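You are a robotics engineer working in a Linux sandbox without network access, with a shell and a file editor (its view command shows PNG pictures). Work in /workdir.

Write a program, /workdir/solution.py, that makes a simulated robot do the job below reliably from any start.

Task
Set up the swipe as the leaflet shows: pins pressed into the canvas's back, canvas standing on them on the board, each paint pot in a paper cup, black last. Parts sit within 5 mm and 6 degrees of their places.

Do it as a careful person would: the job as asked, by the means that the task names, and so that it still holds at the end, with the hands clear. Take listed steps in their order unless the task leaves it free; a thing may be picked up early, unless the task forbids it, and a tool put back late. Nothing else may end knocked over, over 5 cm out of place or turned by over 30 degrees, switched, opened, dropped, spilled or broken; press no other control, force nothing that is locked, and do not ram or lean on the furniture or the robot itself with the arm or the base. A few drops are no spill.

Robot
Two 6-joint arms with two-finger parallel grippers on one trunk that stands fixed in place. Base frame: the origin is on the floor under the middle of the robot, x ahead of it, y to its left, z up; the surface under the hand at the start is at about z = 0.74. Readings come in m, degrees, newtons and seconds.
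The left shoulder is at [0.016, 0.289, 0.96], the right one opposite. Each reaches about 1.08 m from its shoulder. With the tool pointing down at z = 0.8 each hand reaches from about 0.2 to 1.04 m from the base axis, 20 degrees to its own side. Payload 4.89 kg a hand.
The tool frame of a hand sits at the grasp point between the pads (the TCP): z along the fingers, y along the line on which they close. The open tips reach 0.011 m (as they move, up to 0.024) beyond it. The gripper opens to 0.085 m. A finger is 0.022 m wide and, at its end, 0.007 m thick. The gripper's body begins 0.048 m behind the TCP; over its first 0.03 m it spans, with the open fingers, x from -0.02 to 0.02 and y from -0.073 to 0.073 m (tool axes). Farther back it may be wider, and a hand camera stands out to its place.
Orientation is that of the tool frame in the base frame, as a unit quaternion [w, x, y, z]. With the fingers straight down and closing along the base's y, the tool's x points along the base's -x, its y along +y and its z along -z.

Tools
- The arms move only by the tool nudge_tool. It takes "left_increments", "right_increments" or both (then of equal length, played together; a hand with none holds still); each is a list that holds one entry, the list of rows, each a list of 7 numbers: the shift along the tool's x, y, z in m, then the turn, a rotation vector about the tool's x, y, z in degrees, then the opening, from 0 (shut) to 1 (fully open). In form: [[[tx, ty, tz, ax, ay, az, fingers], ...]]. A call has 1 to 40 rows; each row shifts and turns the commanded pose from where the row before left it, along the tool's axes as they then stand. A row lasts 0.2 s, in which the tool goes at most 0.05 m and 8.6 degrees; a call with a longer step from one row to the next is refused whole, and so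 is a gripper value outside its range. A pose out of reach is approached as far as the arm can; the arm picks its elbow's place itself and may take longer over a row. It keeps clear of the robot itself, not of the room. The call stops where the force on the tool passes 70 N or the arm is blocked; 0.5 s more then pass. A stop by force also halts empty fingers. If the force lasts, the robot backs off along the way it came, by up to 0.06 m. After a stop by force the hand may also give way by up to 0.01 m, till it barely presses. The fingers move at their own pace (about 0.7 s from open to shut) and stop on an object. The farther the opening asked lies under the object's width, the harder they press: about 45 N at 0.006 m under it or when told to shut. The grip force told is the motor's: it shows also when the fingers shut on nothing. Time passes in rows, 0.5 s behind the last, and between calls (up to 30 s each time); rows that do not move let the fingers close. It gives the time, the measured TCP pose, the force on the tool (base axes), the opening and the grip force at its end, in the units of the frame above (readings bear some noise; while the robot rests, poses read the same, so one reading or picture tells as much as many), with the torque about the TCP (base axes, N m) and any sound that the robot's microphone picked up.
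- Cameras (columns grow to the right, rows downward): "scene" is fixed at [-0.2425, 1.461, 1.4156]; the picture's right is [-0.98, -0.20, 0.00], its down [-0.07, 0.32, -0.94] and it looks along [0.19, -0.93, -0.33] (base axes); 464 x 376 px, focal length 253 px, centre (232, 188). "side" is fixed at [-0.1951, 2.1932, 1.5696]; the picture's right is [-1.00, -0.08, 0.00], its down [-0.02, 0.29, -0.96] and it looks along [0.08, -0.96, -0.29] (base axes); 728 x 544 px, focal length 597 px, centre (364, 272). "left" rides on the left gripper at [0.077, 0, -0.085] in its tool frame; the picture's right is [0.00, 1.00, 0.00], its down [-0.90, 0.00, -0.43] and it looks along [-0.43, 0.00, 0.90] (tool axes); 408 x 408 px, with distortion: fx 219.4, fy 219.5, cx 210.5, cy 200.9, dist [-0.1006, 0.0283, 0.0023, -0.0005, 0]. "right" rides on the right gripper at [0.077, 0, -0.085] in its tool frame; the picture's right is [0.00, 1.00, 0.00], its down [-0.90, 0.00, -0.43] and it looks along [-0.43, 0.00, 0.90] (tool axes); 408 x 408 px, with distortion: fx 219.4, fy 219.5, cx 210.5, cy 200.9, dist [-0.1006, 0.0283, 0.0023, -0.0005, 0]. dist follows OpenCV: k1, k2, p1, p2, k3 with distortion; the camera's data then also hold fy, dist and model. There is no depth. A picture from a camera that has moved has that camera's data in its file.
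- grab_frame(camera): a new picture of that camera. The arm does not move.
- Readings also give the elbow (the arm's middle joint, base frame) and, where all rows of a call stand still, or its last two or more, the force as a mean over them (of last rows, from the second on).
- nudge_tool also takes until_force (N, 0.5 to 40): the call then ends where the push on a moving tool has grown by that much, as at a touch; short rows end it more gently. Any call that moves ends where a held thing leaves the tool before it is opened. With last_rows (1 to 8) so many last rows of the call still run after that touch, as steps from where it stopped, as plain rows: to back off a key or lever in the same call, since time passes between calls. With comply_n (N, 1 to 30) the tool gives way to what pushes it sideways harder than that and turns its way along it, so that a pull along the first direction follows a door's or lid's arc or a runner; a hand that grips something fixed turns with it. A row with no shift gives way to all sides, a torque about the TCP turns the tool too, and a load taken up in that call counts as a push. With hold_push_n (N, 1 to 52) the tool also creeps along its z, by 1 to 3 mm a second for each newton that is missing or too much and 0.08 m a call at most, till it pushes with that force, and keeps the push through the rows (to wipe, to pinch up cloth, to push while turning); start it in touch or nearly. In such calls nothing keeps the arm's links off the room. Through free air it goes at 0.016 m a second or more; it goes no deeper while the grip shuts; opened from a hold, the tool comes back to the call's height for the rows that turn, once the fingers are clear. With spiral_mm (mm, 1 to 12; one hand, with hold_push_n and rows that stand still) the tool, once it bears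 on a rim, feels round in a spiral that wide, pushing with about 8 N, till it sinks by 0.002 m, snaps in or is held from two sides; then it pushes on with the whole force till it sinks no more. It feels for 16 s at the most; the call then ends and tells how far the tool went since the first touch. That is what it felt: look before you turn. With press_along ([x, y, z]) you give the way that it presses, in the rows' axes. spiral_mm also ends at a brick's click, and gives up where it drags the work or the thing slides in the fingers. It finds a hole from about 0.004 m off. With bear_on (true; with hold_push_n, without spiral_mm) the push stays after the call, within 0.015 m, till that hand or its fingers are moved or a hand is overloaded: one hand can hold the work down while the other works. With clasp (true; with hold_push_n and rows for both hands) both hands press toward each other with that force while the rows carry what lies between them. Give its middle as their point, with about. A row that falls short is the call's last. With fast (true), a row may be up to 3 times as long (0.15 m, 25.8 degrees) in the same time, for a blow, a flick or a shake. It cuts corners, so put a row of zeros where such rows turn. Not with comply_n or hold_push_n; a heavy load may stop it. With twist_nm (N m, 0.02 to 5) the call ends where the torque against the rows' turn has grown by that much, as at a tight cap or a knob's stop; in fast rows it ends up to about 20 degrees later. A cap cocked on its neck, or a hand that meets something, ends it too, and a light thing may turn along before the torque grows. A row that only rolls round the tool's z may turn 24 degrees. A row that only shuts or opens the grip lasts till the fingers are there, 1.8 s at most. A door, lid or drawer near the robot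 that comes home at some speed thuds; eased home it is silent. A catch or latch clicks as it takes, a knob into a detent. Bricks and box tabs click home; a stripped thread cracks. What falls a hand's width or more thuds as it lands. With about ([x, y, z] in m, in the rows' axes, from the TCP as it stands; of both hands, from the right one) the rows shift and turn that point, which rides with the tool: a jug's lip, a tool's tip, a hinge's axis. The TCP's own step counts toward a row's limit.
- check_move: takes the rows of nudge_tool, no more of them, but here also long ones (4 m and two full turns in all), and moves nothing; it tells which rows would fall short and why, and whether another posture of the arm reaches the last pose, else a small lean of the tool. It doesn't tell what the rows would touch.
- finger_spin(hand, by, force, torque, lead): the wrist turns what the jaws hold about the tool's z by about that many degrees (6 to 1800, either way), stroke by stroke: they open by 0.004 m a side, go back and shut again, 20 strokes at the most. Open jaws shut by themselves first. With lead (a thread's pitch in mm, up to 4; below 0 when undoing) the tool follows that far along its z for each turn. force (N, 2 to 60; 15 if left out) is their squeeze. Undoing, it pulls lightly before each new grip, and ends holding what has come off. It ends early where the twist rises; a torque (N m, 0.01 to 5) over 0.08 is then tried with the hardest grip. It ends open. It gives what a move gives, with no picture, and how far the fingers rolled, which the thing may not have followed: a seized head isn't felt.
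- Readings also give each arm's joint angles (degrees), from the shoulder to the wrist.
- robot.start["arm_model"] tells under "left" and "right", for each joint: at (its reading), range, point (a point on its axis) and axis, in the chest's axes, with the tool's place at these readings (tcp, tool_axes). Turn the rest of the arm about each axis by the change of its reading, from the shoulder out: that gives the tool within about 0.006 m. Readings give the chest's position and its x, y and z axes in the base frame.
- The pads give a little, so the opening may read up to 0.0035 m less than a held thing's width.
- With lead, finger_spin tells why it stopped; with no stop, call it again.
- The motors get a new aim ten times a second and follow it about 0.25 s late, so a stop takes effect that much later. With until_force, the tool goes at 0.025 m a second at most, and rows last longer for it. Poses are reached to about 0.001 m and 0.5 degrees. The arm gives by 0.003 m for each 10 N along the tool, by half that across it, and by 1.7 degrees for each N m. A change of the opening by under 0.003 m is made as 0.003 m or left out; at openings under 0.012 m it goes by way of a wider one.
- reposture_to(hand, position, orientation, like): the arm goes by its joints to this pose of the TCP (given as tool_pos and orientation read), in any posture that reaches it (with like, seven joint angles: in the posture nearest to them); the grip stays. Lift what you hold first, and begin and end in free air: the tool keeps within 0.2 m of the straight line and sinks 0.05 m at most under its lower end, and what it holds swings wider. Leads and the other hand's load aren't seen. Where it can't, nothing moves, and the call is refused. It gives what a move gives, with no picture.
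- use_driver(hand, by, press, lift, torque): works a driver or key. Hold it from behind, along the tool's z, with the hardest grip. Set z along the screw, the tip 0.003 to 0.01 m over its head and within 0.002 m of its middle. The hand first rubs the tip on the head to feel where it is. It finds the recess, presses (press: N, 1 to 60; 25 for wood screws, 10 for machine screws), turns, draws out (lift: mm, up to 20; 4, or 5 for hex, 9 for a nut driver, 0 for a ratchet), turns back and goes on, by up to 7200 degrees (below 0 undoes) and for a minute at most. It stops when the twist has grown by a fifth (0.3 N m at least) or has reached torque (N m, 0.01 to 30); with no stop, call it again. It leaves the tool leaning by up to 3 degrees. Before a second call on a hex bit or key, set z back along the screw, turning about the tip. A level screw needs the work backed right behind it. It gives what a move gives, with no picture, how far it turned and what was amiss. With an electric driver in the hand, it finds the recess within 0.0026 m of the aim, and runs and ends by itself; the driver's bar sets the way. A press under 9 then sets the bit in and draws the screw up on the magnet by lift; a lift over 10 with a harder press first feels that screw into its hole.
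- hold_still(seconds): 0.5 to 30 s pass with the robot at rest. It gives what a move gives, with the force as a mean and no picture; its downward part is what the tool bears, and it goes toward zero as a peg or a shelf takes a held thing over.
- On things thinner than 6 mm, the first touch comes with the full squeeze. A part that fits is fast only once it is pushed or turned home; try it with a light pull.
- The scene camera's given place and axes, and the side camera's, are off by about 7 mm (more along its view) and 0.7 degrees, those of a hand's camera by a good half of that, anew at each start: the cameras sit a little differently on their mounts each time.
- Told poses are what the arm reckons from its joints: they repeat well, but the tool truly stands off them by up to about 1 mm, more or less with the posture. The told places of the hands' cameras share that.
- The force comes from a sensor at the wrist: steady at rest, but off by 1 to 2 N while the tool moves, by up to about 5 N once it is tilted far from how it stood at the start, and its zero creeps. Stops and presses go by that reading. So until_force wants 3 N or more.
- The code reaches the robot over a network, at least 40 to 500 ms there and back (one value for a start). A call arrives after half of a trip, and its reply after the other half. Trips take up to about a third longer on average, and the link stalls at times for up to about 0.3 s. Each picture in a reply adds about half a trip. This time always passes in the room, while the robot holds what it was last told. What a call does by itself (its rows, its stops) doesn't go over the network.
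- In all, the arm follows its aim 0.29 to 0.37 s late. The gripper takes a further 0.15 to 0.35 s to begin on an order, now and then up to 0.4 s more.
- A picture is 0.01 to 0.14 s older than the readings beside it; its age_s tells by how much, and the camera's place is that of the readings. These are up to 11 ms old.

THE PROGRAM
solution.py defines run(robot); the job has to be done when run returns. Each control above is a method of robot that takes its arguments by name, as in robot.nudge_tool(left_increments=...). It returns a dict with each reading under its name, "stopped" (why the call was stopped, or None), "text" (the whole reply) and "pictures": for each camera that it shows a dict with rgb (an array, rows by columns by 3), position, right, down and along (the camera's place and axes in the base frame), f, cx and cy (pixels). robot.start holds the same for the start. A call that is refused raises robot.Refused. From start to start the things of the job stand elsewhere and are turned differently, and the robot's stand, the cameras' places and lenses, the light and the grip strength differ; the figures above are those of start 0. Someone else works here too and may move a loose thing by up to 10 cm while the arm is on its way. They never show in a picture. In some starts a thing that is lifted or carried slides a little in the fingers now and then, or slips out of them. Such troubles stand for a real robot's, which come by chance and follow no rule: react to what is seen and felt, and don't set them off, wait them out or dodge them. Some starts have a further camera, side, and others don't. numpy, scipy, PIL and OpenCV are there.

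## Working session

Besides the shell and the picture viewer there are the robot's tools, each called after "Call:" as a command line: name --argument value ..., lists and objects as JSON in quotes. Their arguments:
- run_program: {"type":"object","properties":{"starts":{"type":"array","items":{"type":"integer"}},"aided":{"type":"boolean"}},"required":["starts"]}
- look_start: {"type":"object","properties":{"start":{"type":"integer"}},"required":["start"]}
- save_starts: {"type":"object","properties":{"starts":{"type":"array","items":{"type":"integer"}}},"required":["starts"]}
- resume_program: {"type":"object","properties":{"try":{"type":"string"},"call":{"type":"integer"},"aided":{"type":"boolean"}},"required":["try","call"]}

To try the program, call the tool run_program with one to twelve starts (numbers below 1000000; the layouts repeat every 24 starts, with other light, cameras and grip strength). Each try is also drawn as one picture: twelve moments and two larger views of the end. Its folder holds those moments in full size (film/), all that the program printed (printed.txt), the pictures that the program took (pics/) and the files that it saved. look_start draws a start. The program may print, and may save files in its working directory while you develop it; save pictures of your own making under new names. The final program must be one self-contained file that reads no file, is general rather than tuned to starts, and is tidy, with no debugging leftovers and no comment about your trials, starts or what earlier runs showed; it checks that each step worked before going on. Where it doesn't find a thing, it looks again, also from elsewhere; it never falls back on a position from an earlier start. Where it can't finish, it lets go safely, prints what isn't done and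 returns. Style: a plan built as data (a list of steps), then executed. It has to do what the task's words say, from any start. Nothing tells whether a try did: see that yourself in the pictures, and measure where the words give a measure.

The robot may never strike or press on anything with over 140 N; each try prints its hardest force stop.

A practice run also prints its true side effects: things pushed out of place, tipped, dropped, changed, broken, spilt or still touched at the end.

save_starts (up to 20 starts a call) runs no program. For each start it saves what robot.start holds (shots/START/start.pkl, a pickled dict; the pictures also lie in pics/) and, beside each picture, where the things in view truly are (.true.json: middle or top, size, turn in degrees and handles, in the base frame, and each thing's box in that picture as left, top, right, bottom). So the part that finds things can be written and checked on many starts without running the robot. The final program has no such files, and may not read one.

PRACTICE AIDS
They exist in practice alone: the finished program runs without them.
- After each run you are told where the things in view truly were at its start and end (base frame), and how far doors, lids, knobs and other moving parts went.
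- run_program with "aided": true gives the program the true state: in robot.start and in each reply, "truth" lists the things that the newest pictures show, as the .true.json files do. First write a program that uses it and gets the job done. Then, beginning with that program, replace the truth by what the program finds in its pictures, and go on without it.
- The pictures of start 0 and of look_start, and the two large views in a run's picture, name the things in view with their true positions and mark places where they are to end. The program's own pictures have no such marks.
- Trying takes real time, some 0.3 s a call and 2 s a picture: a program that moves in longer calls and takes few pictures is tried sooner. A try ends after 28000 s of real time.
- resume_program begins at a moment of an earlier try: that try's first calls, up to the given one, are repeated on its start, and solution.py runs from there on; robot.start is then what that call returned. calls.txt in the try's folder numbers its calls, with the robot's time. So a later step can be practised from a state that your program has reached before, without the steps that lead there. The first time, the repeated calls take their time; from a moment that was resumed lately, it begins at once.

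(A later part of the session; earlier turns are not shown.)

Call:
run_program --starts '[1000,1001,1002,1003,1004,1005,1006,1007,1008,1009,1010,1011]' --aided false

```text
start 1000: the program ran to its end; ended at 1008 s after 383 calls; force stops 0; side effects: none; picture: runs/049_start1000/film.png
truly, at the start (base frame, m): narrow canvas middle [0.836, 0.288, 0.751], turned 5.0 degrees; small paper cup middle [0.693, -0.246, 0.768], turned -4.0 degrees; green paint pot middle [1.066, -0.198, 0.778], turned 7.0 degrees; small paper cup middle [0.705, -0.324, 0.768], turned 9.0 degrees; magenta paint pot middle [1.037, -0.288, 0.778], turned 72.0 degrees; small paper cup middle [0.725, -0.451, 0.768], turned 15.0 degrees; teal paint pot middle [0.942, -0.216, 0.778], turned -7.0 degrees; small paper cup middle [0.844, -0.229, 0.768], turned 5.0 degrees; violet paint pot middle [0.844, -0.431, 0.778], turned 151.0 degrees; small paper cup middle [0.834, -0.304, 0.768], turned -9.0 degrees; black paint pot middle [0.932, -0.369, 0.778], turned 5.0 degrees; blue push pin middle [0.687, 0.045, 0.752], turned 165.0 degrees; blue push pin middle [0.716, 0.422, 0.752], turned 135.0 degrees; blue push pin middle [0.825, 0.482, 0.752], turned 81.0 degrees; blue push pin middle [0.972, 0.474, 0.752], turned -109.0 degrees; pin block middle [0.847, 0.4, 0.75], turned -90.0 degrees
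truly, at the end (base frame, m): narrow canvas middle [0.802, 0.012, 0.794], turned 90.0 degrees; small paper cup middle [0.915, -0.127, 0.779], turned -125.0 degrees; green paint pot middle [0.915, 0.145, 0.795], turned 26.0 degrees; small paper cup middle [0.915, 0.145, 0.779], turned -52.0 degrees; magenta paint pot middle [0.915, 0.077, 0.795], turned 132.0 degrees; small paper cup middle [0.915, 0.01, 0.779], turned -86.0 degrees; teal paint pot middle [0.915, 0.01, 0.795], turned 83.0 degrees; small paper cup middle [0.915, 0.077, 0.779], turned 15.0 degrees; violet paint pot middle [0.915, -0.058, 0.795], turned -139.0 degrees; small paper cup middle [0.915, -0.058, 0.779], turned -108.0 degrees; black paint pot middle [0.915, -0.126, 0.795], turned 64.0 degrees; blue push pin middle [0.839, 0.15, 0.774], turned -104.0 degrees; blue push pin middle [0.765, 0.151, 0.774], turned -93.0 degrees; blue push pin middle [0.765, -0.126, 0.774], turned -91.0 degrees; blue push pin middle [0.839, -0.127, 0.774], turned -136.0 degrees
cup 2 in the rack: the cup is no longer where it was
The swipe is set up.

start 1001: the program ran to its end; ended at 979 s after 354 calls; force stops 0; side effects: none; picture: runs/049_start1001/film.png
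truly, at the start (base frame, m): narrow canvas middle [0.793, 0.322, 0.751], turned 7.0 degrees; small paper cup middle [0.643, -0.173, 0.768], turned -2.0 degrees; green paint pot middle [0.946, -0.189, 0.778], turned -152.0 degrees; small paper cup middle [0.666, -0.278, 0.768], turned -11.0 degrees; magenta paint pot middle [1.112, -0.276, 0.778], turned -163.0 degrees; small paper cup middle [0.705, -0.364, 0.768], turned -24.0 degrees; teal paint pot middle [0.849, -0.203, 0.778], turned 0.0 degrees; small paper cup middle [0.74, -0.179, 0.768], turned -18.0 degrees; violet paint pot middle [0.801, -0.376, 0.778], turned -160.0 degrees; small paper cup middle [0.747, -0.263, 0.768], turned -2.0 degrees; black paint pot middle [0.863, -0.284, 0.778], turned 0.0 degrees; blue push pin middle [0.97, 0.46, 0.752], turned 140.0 degrees; blue push pin middle [0.944, 0.193, 0.752], turned 107.0 degrees; blue push pin middle [0.903, 0.433, 0.752], turned 21.0 degrees; blue push pin middle [0.893, 0.522, 0.752], turned 54.0 degrees; pin block middle [0.797, 0.45, 0.75], turned -90.0 degrees
truly, at the end (base frame, m): narrow canvas middle [0.752, 0.061, 0.794], turned 90.0 degrees; small paper cup middle [0.864, 0.195, 0.779], turned -152.0 degrees; green paint pot middle [0.864, 0.195, 0.795], turned -82.0 degrees; small paper cup middle [0.865, 0.127, 0.779], turned -112.0 degrees; magenta paint pot middle [0.865, 0.126, 0.795], turned -113.0 degrees; small paper cup middle [0.865, -0.009, 0.779], turned -133.0 degrees; teal paint pot middle [0.865, 0.059, 0.795], turned 121.0 degrees; small paper cup middle [0.864, -0.076, 0.779], turned 32.0 degrees; violet paint pot middle [0.865, -0.009, 0.795], turned -91.0 degrees; small paper cup middle [0.865, 0.06, 0.779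], turned -1.0 degrees; black paint pot middle [0.864, -0.077, 0.795], turned 50.0 degrees; blue push pin middle [0.715, 0.2, 0.774], turned -85.0 degrees; blue push pin middle [0.788, -0.077, 0.774], turned 143.0 degrees; blue push pin middle [0.714, -0.077, 0.774], turned 117.0 degrees; blue push pin middle [0.789, 0.2, 0.774], turned -91.0 degrees; pin block middle [0.797, 0.45, 0.75], turned -90.0 degrees
The swipe is set up.

start 1002: the program ran to its end; ended at 940 s after 340 calls; force stops 0; side effects: none; picture: runs/049_start1002/film.png
truly, at the start (base frame, m): narrow canvas middle [0.872, 0.206, 0.751], turned -2.0 degrees; small paper cup middle [0.701, -0.299, 0.768], turned -19.0 degrees; green paint pot middle [1.0, -0.296, 0.778], turned 81.0 degrees; small paper cup middle [0.717, -0.379, 0.768], turned 2.0 degrees; magenta paint pot middle [1.126, -0.409, 0.778], turned -26.0 degrees; small paper cup middle [0.73, -0.503, 0.768], turned 1.0 degrees; teal paint pot middle [0.91, -0.274, 0.778], turned -3.0 degrees; small paper cup middle [0.786, -0.264, 0.768], turned 3.0 degrees; violet paint pot middle [0.847, -0.534, 0.778], turned -139.0 degrees; small paper cup middle [0.796, -0.384, 0.768], turned 9.0 degrees; black paint pot middle [0.905, -0.357, 0.778], turned -5.0 degrees; blue push pin middle [0.696, 0.397, 0.752], turned 157.0 degrees; blue push pin middle [0.919, 0.401, 0.752], turned 40.0 degrees; blue push pin middle [0.858, 0.304, 0.752], turned 42.0 degrees; blue push pin middle [1.068, 0.301, 0.752], turned 53.0 degrees
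truly, at the end (base frame, m): narrow canvas middle [0.802, -0.039, 0.794], turned 90.0 degrees; small paper cup middle [0.914, -0.04, 0.779], turned -129.0 degrees; green paint pot middle [0.914, 0.095, 0.795], turned 171.0 degrees; small paper cup middle [0.914, 0.027, 0.779], turned -81.0 degrees; magenta paint pot middle [0.915, 0.027, 0.795], turned 33.0 degrees; small paper cup middle [0.914, 0.095, 0.779], turned -79.0 degrees; teal paint pot middle [0.914, -0.039, 0.795], turned -3.0 degrees; small paper cup middle [0.914, -0.108, 0.779], turned -66.0 degrees; violet paint pot middle [0.914, -0.108, 0.795], turned -79.0 degrees; small paper cup middle [0.915, -0.176, 0.779], turned 71.0 degrees; black paint pot middle [0.914, -0.176, 0.795], turned 49.0 degrees; blue push pin middle [0.765, 0.1, 0.774], turned -66.0 degrees; blue push pin middle [0.765, -0.177, 0.774], turned -158.0 degrees; blue push pin middle [0.839, -0.177, 0.774], turned -98.0 degrees; blue push pin middle [0.839, 0.1, 0.774], turned -96.0 degrees
The swipe is set up.

start 1003: the program ran to its end; ended at 889 s after 370 calls; force stops 0; side effects: none; picture: runs/049_start1003/film.png
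truly, at the start (base frame, m): narrow canvas middle [0.862, 0.259, 0.751], turned -1.0 degrees; small paper cup middle [0.71, -0.232, 0.768], turned -22.0 degrees; green paint pot middle [1.039, -0.165, 0.778], turned 26.0 degrees; small paper cup middle [0.738, -0.34, 0.768], turned 2.0 degrees; magenta paint pot middle [1.015, -0.275, 0.778], turned 83.0 degrees; small paper cup middle [0.807, -0.449, 0.768], turned -1.0 degrees; teal paint pot middle [0.901, -0.221, 0.778], turned 3.0 degrees; small paper cup middle [0.815, -0.232, 0.768], turned -20.0 degrees; violet paint pot middle [1.012, -0.413, 0.778], turned -87.0 degrees; small paper cup middle [0.826, -0.332, 0.768], turned -14.0 degrees; black paint pot middle [0.917, -0.359, 0.778], turned 25.0 degrees; blue push pin middle [0.706, 0.139, 0.752], turned 93.0 degrees; blue push pin middle [0.728, 0.398, 0.752], turned 73.0 degrees; blue push pin middle [1.011, 0.422, 0.752], turned 77.0 degrees; blue push pin middle [0.926, 0.386, 0.77], turned -17.0 degrees; pouring board middle [0.846, 0.01, 0.757], turned -90.0 degrees
truly, at the end (base frame, m): narrow canvas middle [0.802, 0.01, 0.794], turned 90.0 degrees; small paper cup middle [0.914, 0.009, 0.779], turned -131.0 degrees; green paint pot middle [0.915, 0.147, 0.795], turned 45.0 degrees; small paper cup middle [0.914, 0.079, 0.779], turned -98.0 degrees; magenta paint pot middle [0.914, 0.079, 0.795], turned 102.0 degrees; small paper cup middle [0.914, 0.146, 0.779], turned -61.0 degrees; teal paint pot middle [0.913, 0.01, 0.795], turned 23.0 degrees; small paper cup middle [0.914, -0.058, 0.779], turned 50.0 degrees; violet paint pot middle [0.914, -0.058, 0.795], turned -24.0 degrees; small paper cup middle [0.914, -0.128, 0.779], turned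 34.0 degrees; black paint pot middle [0.914, -0.129, 0.795], turned -33.0 degrees; blue push pin middle [0.838, -0.129, 0.774], turned -105.0 degrees; blue push pin middle [0.839, 0.148, 0.774], turned -104.0 degrees; blue push pin middle [0.764, -0.129, 0.774], turned 171.0 degrees; blue push pin middle [0.765, 0.148, 0.774], turned 111.0 degrees
pin 3 pressed into the canvas: the pin has slid in the fingers
black pot in its cup: the pot has slipped out
The swipe is set up.

start 1004: the program ran to its end; ended at 854 s after 335 calls; force stops 0; side effects: none; picture: runs/049_start1004/film.png
truly, at the start (base frame, m): narrow canvas middle [0.843, 0.265, 0.751], turned 0.0 degrees; small paper cup middle [0.718, -0.22, 0.768], turned 13.0 degrees; green paint pot middle [1.008, -0.157, 0.778], turned 15.0 degrees; small paper cup middle [0.728, -0.323, 0.768], turned 27.0 degrees; magenta paint pot middle [0.928, -0.439, 0.778], turned 133.0 degrees; small paper cup middle [0.821, -0.422, 0.768], turned -17.0 degrees; teal paint pot middle [0.965, -0.246, 0.778], turned 7.0 degrees; small paper cup middle [0.845, -0.249, 0.768], turned -3.0 degrees; violet paint pot middle [0.738, -0.489, 0.778], turned -96.0 degrees; small paper cup middle [0.82, -0.334, 0.768], turned 16.0 degrees; black paint pot middle [0.958, -0.348, 0.778], turned 3.0 degrees; blue push pin middle [0.814, 0.361, 0.77], turned -76.0 degrees; blue push pin middle [0.755, 0.495, 0.752], turned -147.0 degrees; blue push pin middle [1.078, 0.267, 0.752], turned 85.0 degrees; blue push pin middle [1.074, 0.389, 0.752], turned 171.0 degrees; pin block middle [0.855, 0.387, 0.75], turned -90.0 degrees
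truly, at the end (base frame, m): narrow canvas middle [0.802, 0.011, 0.794], turned 90.0 degrees; small paper cup middle [0.914, -0.058, 0.779], turned -127.0 degrees; green paint pot middle [0.915, 0.146, 0.795], turned 25.0 degrees; small paper cup middle [0.914, 0.01, 0.779], turned -72.0 degrees; magenta paint pot middle [0.914, 0.077, 0.795], turned 163.0 degrees; small paper cup middle [0.914, -0.126, 0.779], turned 45.0 degrees; teal paint pot middle [0.915, 0.01, 0.795], turned 17.0 degrees; small paper cup middle [0.915, 0.146, 0.779], turned -5.0 degrees; violet paint pot middle [0.914, -0.058, 0.795], turned -176.0 degrees; small paper cup middle [0.914, 0.078, 0.779], turned 125.0 degrees; black paint pot middle [0.914, -0.126, 0.795], turned 63.0 degrees; blue push pin middle [0.765, 0.149, 0.774], turned 167.0 degrees; blue push pin middle [0.839, 0.149, 0.774], turned -80.0 degrees; blue push pin middle [0.765, -0.128, 0.774], turned 179.0 degrees; blue push pin middle [0.839, -0.128, 0.774], turned 35.0 degrees
The swipe is set up.

start 1005: the program ran to its end; ended at 948 s after 326 calls; force stops 0; side effects: none; picture: runs/049_start1005/film.png
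truly, at the start (base frame, m): narrow canvas middle [0.784, 0.27, 0.751], turned 1.0 degrees; small paper cup middle [0.679, -0.243, 0.768], turned 13.0 degrees; green paint pot middle [0.957, -0.244, 0.778], turned 85.0 degrees; small paper cup middle [0.665, -0.322, 0.768], turned 7.0 degrees; magenta paint pot middle [1.031, -0.373, 0.778], turned 122.0 degrees; small paper cup middle [0.821, -0.448, 0.768], turned -1.0 degrees; teal paint pot middle [0.865, -0.236, 0.778], turned -130.0 degrees; small paper cup middle [0.77, -0.227, 0.768], turned 16.0 degrees; violet paint pot middle [0.907, -0.502, 0.778], turned -180.0 degrees; small paper cup middle [0.768, -0.313, 0.768], turned 15.0 degrees; black paint pot middle [0.854, -0.353, 0.778], turned -20.0 degrees; blue push pin middle [0.729, 0.49, 0.752], turned 167.0 degrees; blue push pin middle [0.63, 0.096, 0.752], turned 130.0 degrees; blue push pin middle [0.843, 0.351, 0.752], turned -116.0 degrees; blue push pin middle [0.893, 0.51, 0.752], turned 157.0 degrees; pouring board middle [0.796, 0.01, 0.757], turned -90.0 degrees
truly, at the end (base frame, m): narrow canvas middle [0.752, 0.011, 0.794], turned 90.0 degrees; small paper cup middle [0.864, 0.146, 0.779], turned 4.0 degrees; green paint pot middle [0.864, 0.146, 0.795], turned 85.0 degrees; small paper cup middle [0.865, -0.127, 0.779], turned -33.0 degrees; magenta paint pot middle [0.865, 0.079, 0.795], turned -168.0 degrees; small paper cup middle [0.865, -0.059, 0.779], turned 40.0 degrees; teal paint pot middle [0.864, 0.01, 0.795], turned -90.0 degrees; small paper cup middle [0.865, 0.079, 0.779], turned 136.0 degrees; violet paint pot middle [0.865, -0.058, 0.795], turned -180.0 degrees; small paper cup middle [0.864, 0.01, 0.779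], turned 94.0 degrees; black paint pot middle [0.866, -0.126, 0.795], turned 50.0 degrees; blue push pin middle [0.714, 0.149, 0.774], turned -98.0 degrees; blue push pin middle [0.788, 0.149, 0.774], turned -91.0 degrees; blue push pin middle [0.715, -0.128, 0.774], turned -28.0 degrees; blue push pin middle [0.789, -0.128, 0.774], turned 176.0 degrees; pin block middle [0.797, 0.4, 0.75], turned -90.0 degrees
cup 5 in the rack: the cup has slipped out
The swipe is set up.

start 1006: the program ran to its end; ended at 780 s after 320 calls; force stops 0; side effects: none; picture: runs/049_start1006/film.png
truly, at the start (base frame, m): narrow canvas middle [0.832, 0.236, 0.751], turned -6.0 degrees; small paper cup middle [0.674, -0.269, 0.768], turned 28.0 degrees; green paint pot middle [0.96, -0.277, 0.778], turned 28.0 degrees; small paper cup middle [0.659, -0.387, 0.768], turned 2.0 degrees; magenta paint pot middle [1.092, -0.376, 0.778], turned 21.0 degrees; small paper cup middle [0.722, -0.466, 0.768], turned -4.0 degrees; teal paint pot middle [0.854, -0.297, 0.778], turned -170.0 degrees; small paper cup middle [0.769, -0.269, 0.768], turned -15.0 degrees; violet paint pot middle [0.7, -0.55, 0.778], turned 64.0 degrees; small paper cup middle [0.769, -0.365, 0.768], turned -19.0 degrees; black paint pot middle [0.866, -0.39, 0.778], turned -21.0 degrees; blue push pin middle [0.637, 0.024, 0.752], turned -143.0 degrees; blue push pin middle [0.91, 0.421, 0.757], turned 28.0 degrees; blue push pin middle [0.952, 0.019, 0.752], turned 171.0 degrees; blue push pin middle [0.979, 0.127, 0.752], turned 144.0 degrees; pin block middle [0.812, 0.389, 0.75], turned -67.0 degrees
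truly, at the end (base frame, m): narrow canvas middle [0.751, -0.04, 0.794], turned 90.0 degrees; small paper cup middle [0.866, 0.095, 0.779], turned 29.0 degrees; green paint pot middle [0.866, 0.096, 0.795], turned 58.0 degrees; small paper cup middle [0.865, 0.028, 0.779], turned -109.0 degrees; magenta paint pot middle [0.866, 0.028, 0.795], turned 81.0 degrees; small paper cup middle [0.865, -0.04, 0.779], turned -175.0 degrees; teal paint pot middle [0.864, -0.041, 0.795], turned -170.0 degrees; small paper cup middle [0.865, -0.107, 0.779], turned -65.0 degrees; violet paint pot middle [0.865, -0.108, 0.795], turned -6.0 degrees; small paper cup middle [0.865, -0.176, 0.779], turned 42.0 degrees; black paint pot middle [0.865, -0.175, 0.795], turned 38.0 degrees; blue push pin middle [0.714, -0.178, 0.774], turned -78.0 degrees; blue push pin middle [0.788, 0.099, 0.774], turned -50.0 degrees; blue push pin middle [0.788, -0.178, 0.774], turned -103.0 degrees
The swipe is set up.

start 1007: the program ran to its end; ended at 941 s after 359 calls; force stops 0; side effects: none; picture: runs/049_start1007/film.png
truly, at the start (base frame, m): narrow canvas middle [0.794, 0.219, 0.751], turned 3.0 degrees; small paper cup middle [0.649, -0.271, 0.768], turned -96.0 degrees; green paint pot middle [0.952, -0.289, 0.778], turned -80.0 degrees; small paper cup middle [0.673, -0.365, 0.768], turned 17.0 degrees; magenta paint pot middle [0.957, -0.455, 0.778], turned -92.0 degrees; small paper cup middle [0.709, -0.475, 0.768], turned 8.0 degrees; teal paint pot middle [0.865, -0.267, 0.778], turned 4.0 degrees; small paper cup middle [0.73, -0.28, 0.768], turned -89.0 degrees; violet paint pot middle [0.819, -0.498, 0.778], turned -6.0 degrees; small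 paper cup middle [0.766, -0.375, 0.768], turned 15.0 degrees; black paint pot middle [0.864, -0.402, 0.778], turned -6.0 degrees; blue push pin middle [0.846, 0.347, 0.77], turned -107.0 degrees; blue push pin middle [0.662, 0.381, 0.752], turned 89.0 degrees; blue push pin middle [0.968, 0.334, 0.752], turned 116.0 degrees; pin block middle [0.797, 0.35, 0.75], turned -90.0 degrees; pouring board middle [0.796, -0.04, 0.757], turned -90.0 degrees
truly, at the end (base frame, m): narrow canvas middle [0.752, -0.04, 0.794], turned 90.0 degrees; small paper cup middle [0.866, -0.108, 0.779], turned 165.0 degrees; green paint pot middle [0.865, 0.096, 0.795], turned -60.0 degrees; small paper cup middle [0.865, 0.027, 0.779], turned -64.0 degrees; magenta paint pot middle [0.864, 0.027, 0.795], turned -32.0 degrees; small paper cup middle [0.865, 0.096, 0.779], turned 88.0 degrees; teal paint pot middle [0.864, -0.04, 0.795], turned 13.0 degrees; small paper cup middle [0.865, -0.176, 0.779], turned -63.0 degrees; violet paint pot middle [0.865, -0.108, 0.795], turned 53.0 degrees; small paper cup middle [0.864, -0.04, 0.779], turned 94.0 degrees; black paint pot middle [0.865, -0.175, 0.795], turned 54.0 degrees; blue push pin middle [0.714, -0.179, 0.774], turned -95.0 degrees; blue push pin middle [0.788, -0.179, 0.774], turned -151.0 degrees
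cup 5 in the rack: the cup is no longer where it was
The swipe is set up.

start 1008: the program ran to its end; ended at 747 s after 317 calls; force stops 0; side effects: none; picture: runs/049_start1008/film.png
truly, at the start (base frame, m): narrow canvas middle [0.791, 0.125, 0.751], turned 2.0 degrees; small paper cup middle [0.671, -0.373, 0.768], turned 30.0 degrees; green paint pot middle [0.867, -0.389, 0.778], turned 8.0 degrees; small paper cup middle [0.668, -0.463, 0.768], turned -8.0 degrees; magenta paint pot middle [1.085, -0.479, 0.778], turned 164.0 degrees; small paper cup middle [0.65, -0.586, 0.768], turned -18.0 degrees; teal paint pot middle [0.987, -0.301, 0.778], turned 106.0 degrees; small paper cup middle [0.774, -0.378, 0.768], turned 24.0 degrees; violet paint pot middle [0.794, -0.622, 0.778], turned -32.0 degrees; small paper cup middle [0.806, -0.474, 0.768], turned -16.0 degrees; black paint pot middle [0.914, -0.474, 0.778], turned -4.0 degrees; blue push pin middle [0.769, 0.328, 0.752], turned 136.0 degrees; blue push pin middle [0.663, 0.333, 0.752], turned 69.0 degrees; blue push pin middle [0.951, 0.306, 0.752], turned 69.0 degrees; blue push pin middle [0.979, 0.052, 0.752], turned -167.0 degrees; pin block middle [0.797, 0.25, 0.75], turned -90.0 degrees
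truly, at the end (base frame, m): narrow canvas middle [0.752, -0.14, 0.794], turned 90.0 degrees; small paper cup middle [0.865, -0.276, 0.779], turned 101.0 degrees; green paint pot middle [0.865, -0.004, 0.795], turned 8.0 degrees; small paper cup middle [0.866, -0.14, 0.779], turned 3.0 degrees; magenta paint pot middle [0.865, -0.073, 0.795], turned -135.0 degrees; small paper cup middle [0.864, -0.208, 0.779], turned -57.0 degrees; teal paint pot middle [0.866, -0.141, 0.795], turned 156.0 degrees; small paper cup middle [0.866, -0.072, 0.779], turned -43.0 degrees; violet paint pot middle [0.865, -0.208, 0.795], turned -82.0 degrees; small paper cup middle [0.865, -0.004, 0.779], turned -16.0 degrees; black paint pot middle [0.865, -0.276, 0.795], turned 56.0 degrees; blue push pin middle [0.715, -0.001, 0.774], turned -85.0 degrees; blue push pin middle [0.789, -0.001, 0.774], turned -68.0 degrees; blue push pin middle [0.715, -0.278, 0.774], turned 63.0 degrees; blue push pin middle [0.789, -0.278, 0.774], turned -120.0 degrees
cup 3 in the rack: the cup is no longer where it was
The swipe is set up.

start 1009: the program ran to its end; ended at 996 s after 372 calls; force stops 0; side effects: none; picture: runs/049_start1009/film.png
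truly, at the start (base frame, m): narrow canvas middle [0.912, 0.281, 0.751], turned 1.0 degrees; small paper cup middle [0.714, -0.229, 0.768], turned 6.0 degrees; green paint pot middle [1.036, -0.112, 0.778], turned 39.0 degrees; small paper cup middle [0.726, -0.312, 0.768], turned 7.0 degrees; magenta paint pot middle [1.031, -0.314, 0.778], turned -4.0 degrees; small paper cup middle [0.798, -0.425, 0.768], turned 97.0 degrees; teal paint pot middle [0.901, -0.229, 0.778], turned 2.0 degrees; small paper cup middle [0.799, -0.224, 0.768], turned -1.0 degrees; violet paint pot middle [0.917, -0.432, 0.778], turned 38.0 degrees; small paper cup middle [0.862, -0.314, 0.768], turned 15.0 degrees; black paint pot middle [0.943, -0.315, 0.778], turned 5.0 degrees; blue push pin middle [0.695, 0.217, 0.752], turned -163.0 degrees; blue push pin middle [0.688, 0.384, 0.752], turned -139.0 degrees; blue push pin middle [0.895, 0.472, 0.752], turned -107.0 degrees; blue push pin middle [1.062, 0.419, 0.752], turned 52.0 degrees
truly, at the end (base frame, m): narrow canvas middle [0.803, 0.01, 0.794], turned 90.0 degrees; small paper cup middle [0.914, 0.079, 0.779], turned -60.0 degrees; green paint pot middle [0.913, 0.147, 0.795], turned 39.0 degrees; small paper cup middle [0.916, -0.126, 0.779], turned -104.0 degrees; magenta paint pot middle [0.913, 0.079, 0.795], turned -120.0 degrees; small paper cup middle [0.915, -0.058, 0.779], turned 167.0 degrees; teal paint pot middle [0.915, 0.011, 0.795], turned 82.0 degrees; small paper cup middle [0.914, 0.146, 0.779], turned 9.0 degrees; violet paint pot middle [0.915, -0.058, 0.795], turned 98.0 degrees; small paper cup middle [0.914, 0.011, 0.779], turned 54.0 degrees; black paint pot middle [0.917, -0.125, 0.795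], turned 53.0 degrees; blue push pin middle [0.84, 0.149, 0.774], turned -63.0 degrees; blue push pin middle [0.766, 0.149, 0.774], turned -81.0 degrees; blue push pin middle [0.839, -0.128, 0.774], turned -132.0 degrees; blue push pin middle [0.765, -0.128, 0.774], turned 50.0 degrees
magenta pot in its cup: the pot is no longer where it was
magenta pot in its cup: the pot is no longer where it was
magenta pot in its cup: the pot has slipped out
The swipe is set up.

start 1010: the program ran to its end; ended at 872 s after 339 calls; force stops 0; side effects: none; picture: runs/049_start1010/film.png
truly, at the start (base frame, m): narrow canvas middle [0.802, 0.235, 0.751], turned 0.0 degrees; small paper cup middle [0.649, -0.286, 0.768], turned 14.0 degrees; green paint pot middle [0.971, -0.292, 0.778], turned 2.0 degrees; small paper cup middle [0.677, -0.368, 0.768], turned 9.0 degrees; magenta paint pot middle [1.055, -0.337, 0.778], turned -151.0 degrees; small paper cup middle [0.717, -0.503, 0.768], turned -9.0 degrees; teal paint pot middle [0.855, -0.278, 0.778], turned -2.0 degrees; small paper cup middle [0.645, -0.182, 0.768], turned -3.0 degrees; violet paint pot middle [0.901, -0.565, 0.778], turned 131.0 degrees; small paper cup middle [0.772, -0.328, 0.768], turned 22.0 degrees; black paint pot middle [0.86, -0.425, 0.778], turned -19.0 degrees; blue push pin middle [0.739, 0.43, 0.752], turned -113.0 degrees; blue push pin middle [0.627, 0.335, 0.752], turned 118.0 degrees; blue push pin middle [1.071, 0.353, 0.752], turned 24.0 degrees; pin block middle [0.797, 0.35, 0.75], turned -90.0 degrees; pouring board middle [0.796, -0.04, 0.757], turned -90.0 degrees
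truly, at the end (base frame, m): narrow canvas middle [0.752, -0.041, 0.794], turned 90.0 degrees; small paper cup middle [0.864, 0.028, 0.779], turned -64.0 degrees; green paint pot middle [0.865, 0.096, 0.795], turned 22.0 degrees; small paper cup middle [0.865, -0.109, 0.779], turned -52.0 degrees; magenta paint pot middle [0.865, 0.028, 0.795], turned 59.0 degrees; small paper cup middle [0.865, -0.176, 0.779], turned -14.0 degrees; teal paint pot middle [0.864, -0.04, 0.795], turned 37.0 degrees; small paper cup middle [0.865, 0.096, 0.779], turned 28.0 degrees; violet paint pot middle [0.865, -0.109, 0.795], turned -159.0 degrees; small paper cup middle [0.864, -0.04, 0.779], turned 62.0 degrees; black paint pot middle [0.865, -0.175, 0.795], turned 41.0 degrees; blue push pin middle [0.715, -0.179, 0.774], turned -156.0 degrees; blue push pin middle [0.789, -0.179, 0.774], turned -98.0 degrees
cup 1 in the rack: the cup has slipped out
magenta pot in its cup: the pot has slipped out
The swipe is set up.

start 1011: the program ran to its end; ended at 814 s after 324 calls; force stops 0; side effects: none; picture: runs/049_start1011/film.png
truly, at the start (base frame, m): narrow canvas middle [0.814, 0.236, 0.751], turned -4.0 degrees; small paper cup middle [0.659, -0.281, 0.768], turned -1.0 degrees; green paint pot middle [1.015, -0.302, 0.778], turned 9.0 degrees; small paper cup middle [0.649, -0.369, 0.768], turned 8.0 degrees; magenta paint pot middle [0.961, -0.384, 0.778], turned -98.0 degrees; small paper cup middle [0.814, -0.512, 0.768], turned -15.0 degrees; teal paint pot middle [0.871, -0.299, 0.778], turned 176.0 degrees; small paper cup middle [0.789, -0.295, 0.768], turned -20.0 degrees; violet paint pot middle [0.698, -0.555, 0.778],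 turned -145.0 degrees; small paper cup middle [0.746, -0.38, 0.768], turned 25.0 degrees; black paint pot middle [0.872, -0.385, 0.778], turned 18.0 degrees; blue push pin middle [0.686, 0.463, 0.752], turned -178.0 degrees; blue push pin middle [0.644, 0.36, 0.752], turned 164.0 degrees; blue push pin middle [1.044, 0.357, 0.752], turned 78.0 degrees; pouring board middle [0.796, -0.04, 0.757], turned -90.0 degrees; pin block middle [0.787, 0.365, 0.75], turned -84.0 degrees
truly, at the end (base frame, m): narrow canvas middle [0.752, -0.04, 0.794], turned 90.0 degrees; small paper cup middle [0.865, 0.027, 0.779], turned -173.0 degrees; green paint pot middle [0.865, 0.096, 0.795], turned 20.0 degrees; small paper cup middle [0.864, -0.109, 0.779], turned -80.0 degrees; magenta paint pot middle [0.865, 0.028, 0.795], turned -38.0 degrees; small paper cup middle [0.865, -0.176, 0.779], turned 36.0 degrees; teal paint pot middle [0.865, -0.04, 0.795], turned 177.0 degrees; small paper cup middle [0.864, -0.041, 0.779], turned 28.0 degrees; violet paint pot middle [0.864, -0.108, 0.795], turned 145.0 degrees; small paper cup middle [0.865, 0.097, 0.779], turned 24.0 degrees; black paint pot middle [0.864, -0.176, 0.795], turned 78.0 degrees; blue push pin middle [0.714, -0.178, 0.774], turned 139.0 degrees; blue push pin middle [0.788, -0.178, 0.774], turned -98.0 degrees
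cup 1 in the rack: the cup has slipped out
The swipe is set up.
```

```bash
cd /workdir && md5sum solution.py && wc -l solution.py && grep -c "checkpoint\|truth" solution.py; ls runs | tail -13; ls runs/049_start1009; ls runs/049_start1009/pics | tail -4; ls runs/049_start1009/film | tail -4
```

```text
716ea0a25cf928fded90edc275f315b5  solution.py
2073 solution.py
0
048_start120
049_start1000
049_start1001
049_start1002
049_start1003
049_start1004
049_start1005
049_start1006
049_start1007
049_start1008
049_start1009
049_start1010
049_start1011
calls.txt
film
film.png
pics
printed.txt
solution.py
421_left.json
421_left.png
423_left.json
423_left.png
08_566s.png
09_784s.png
10_875s.png
11_996s.png
```

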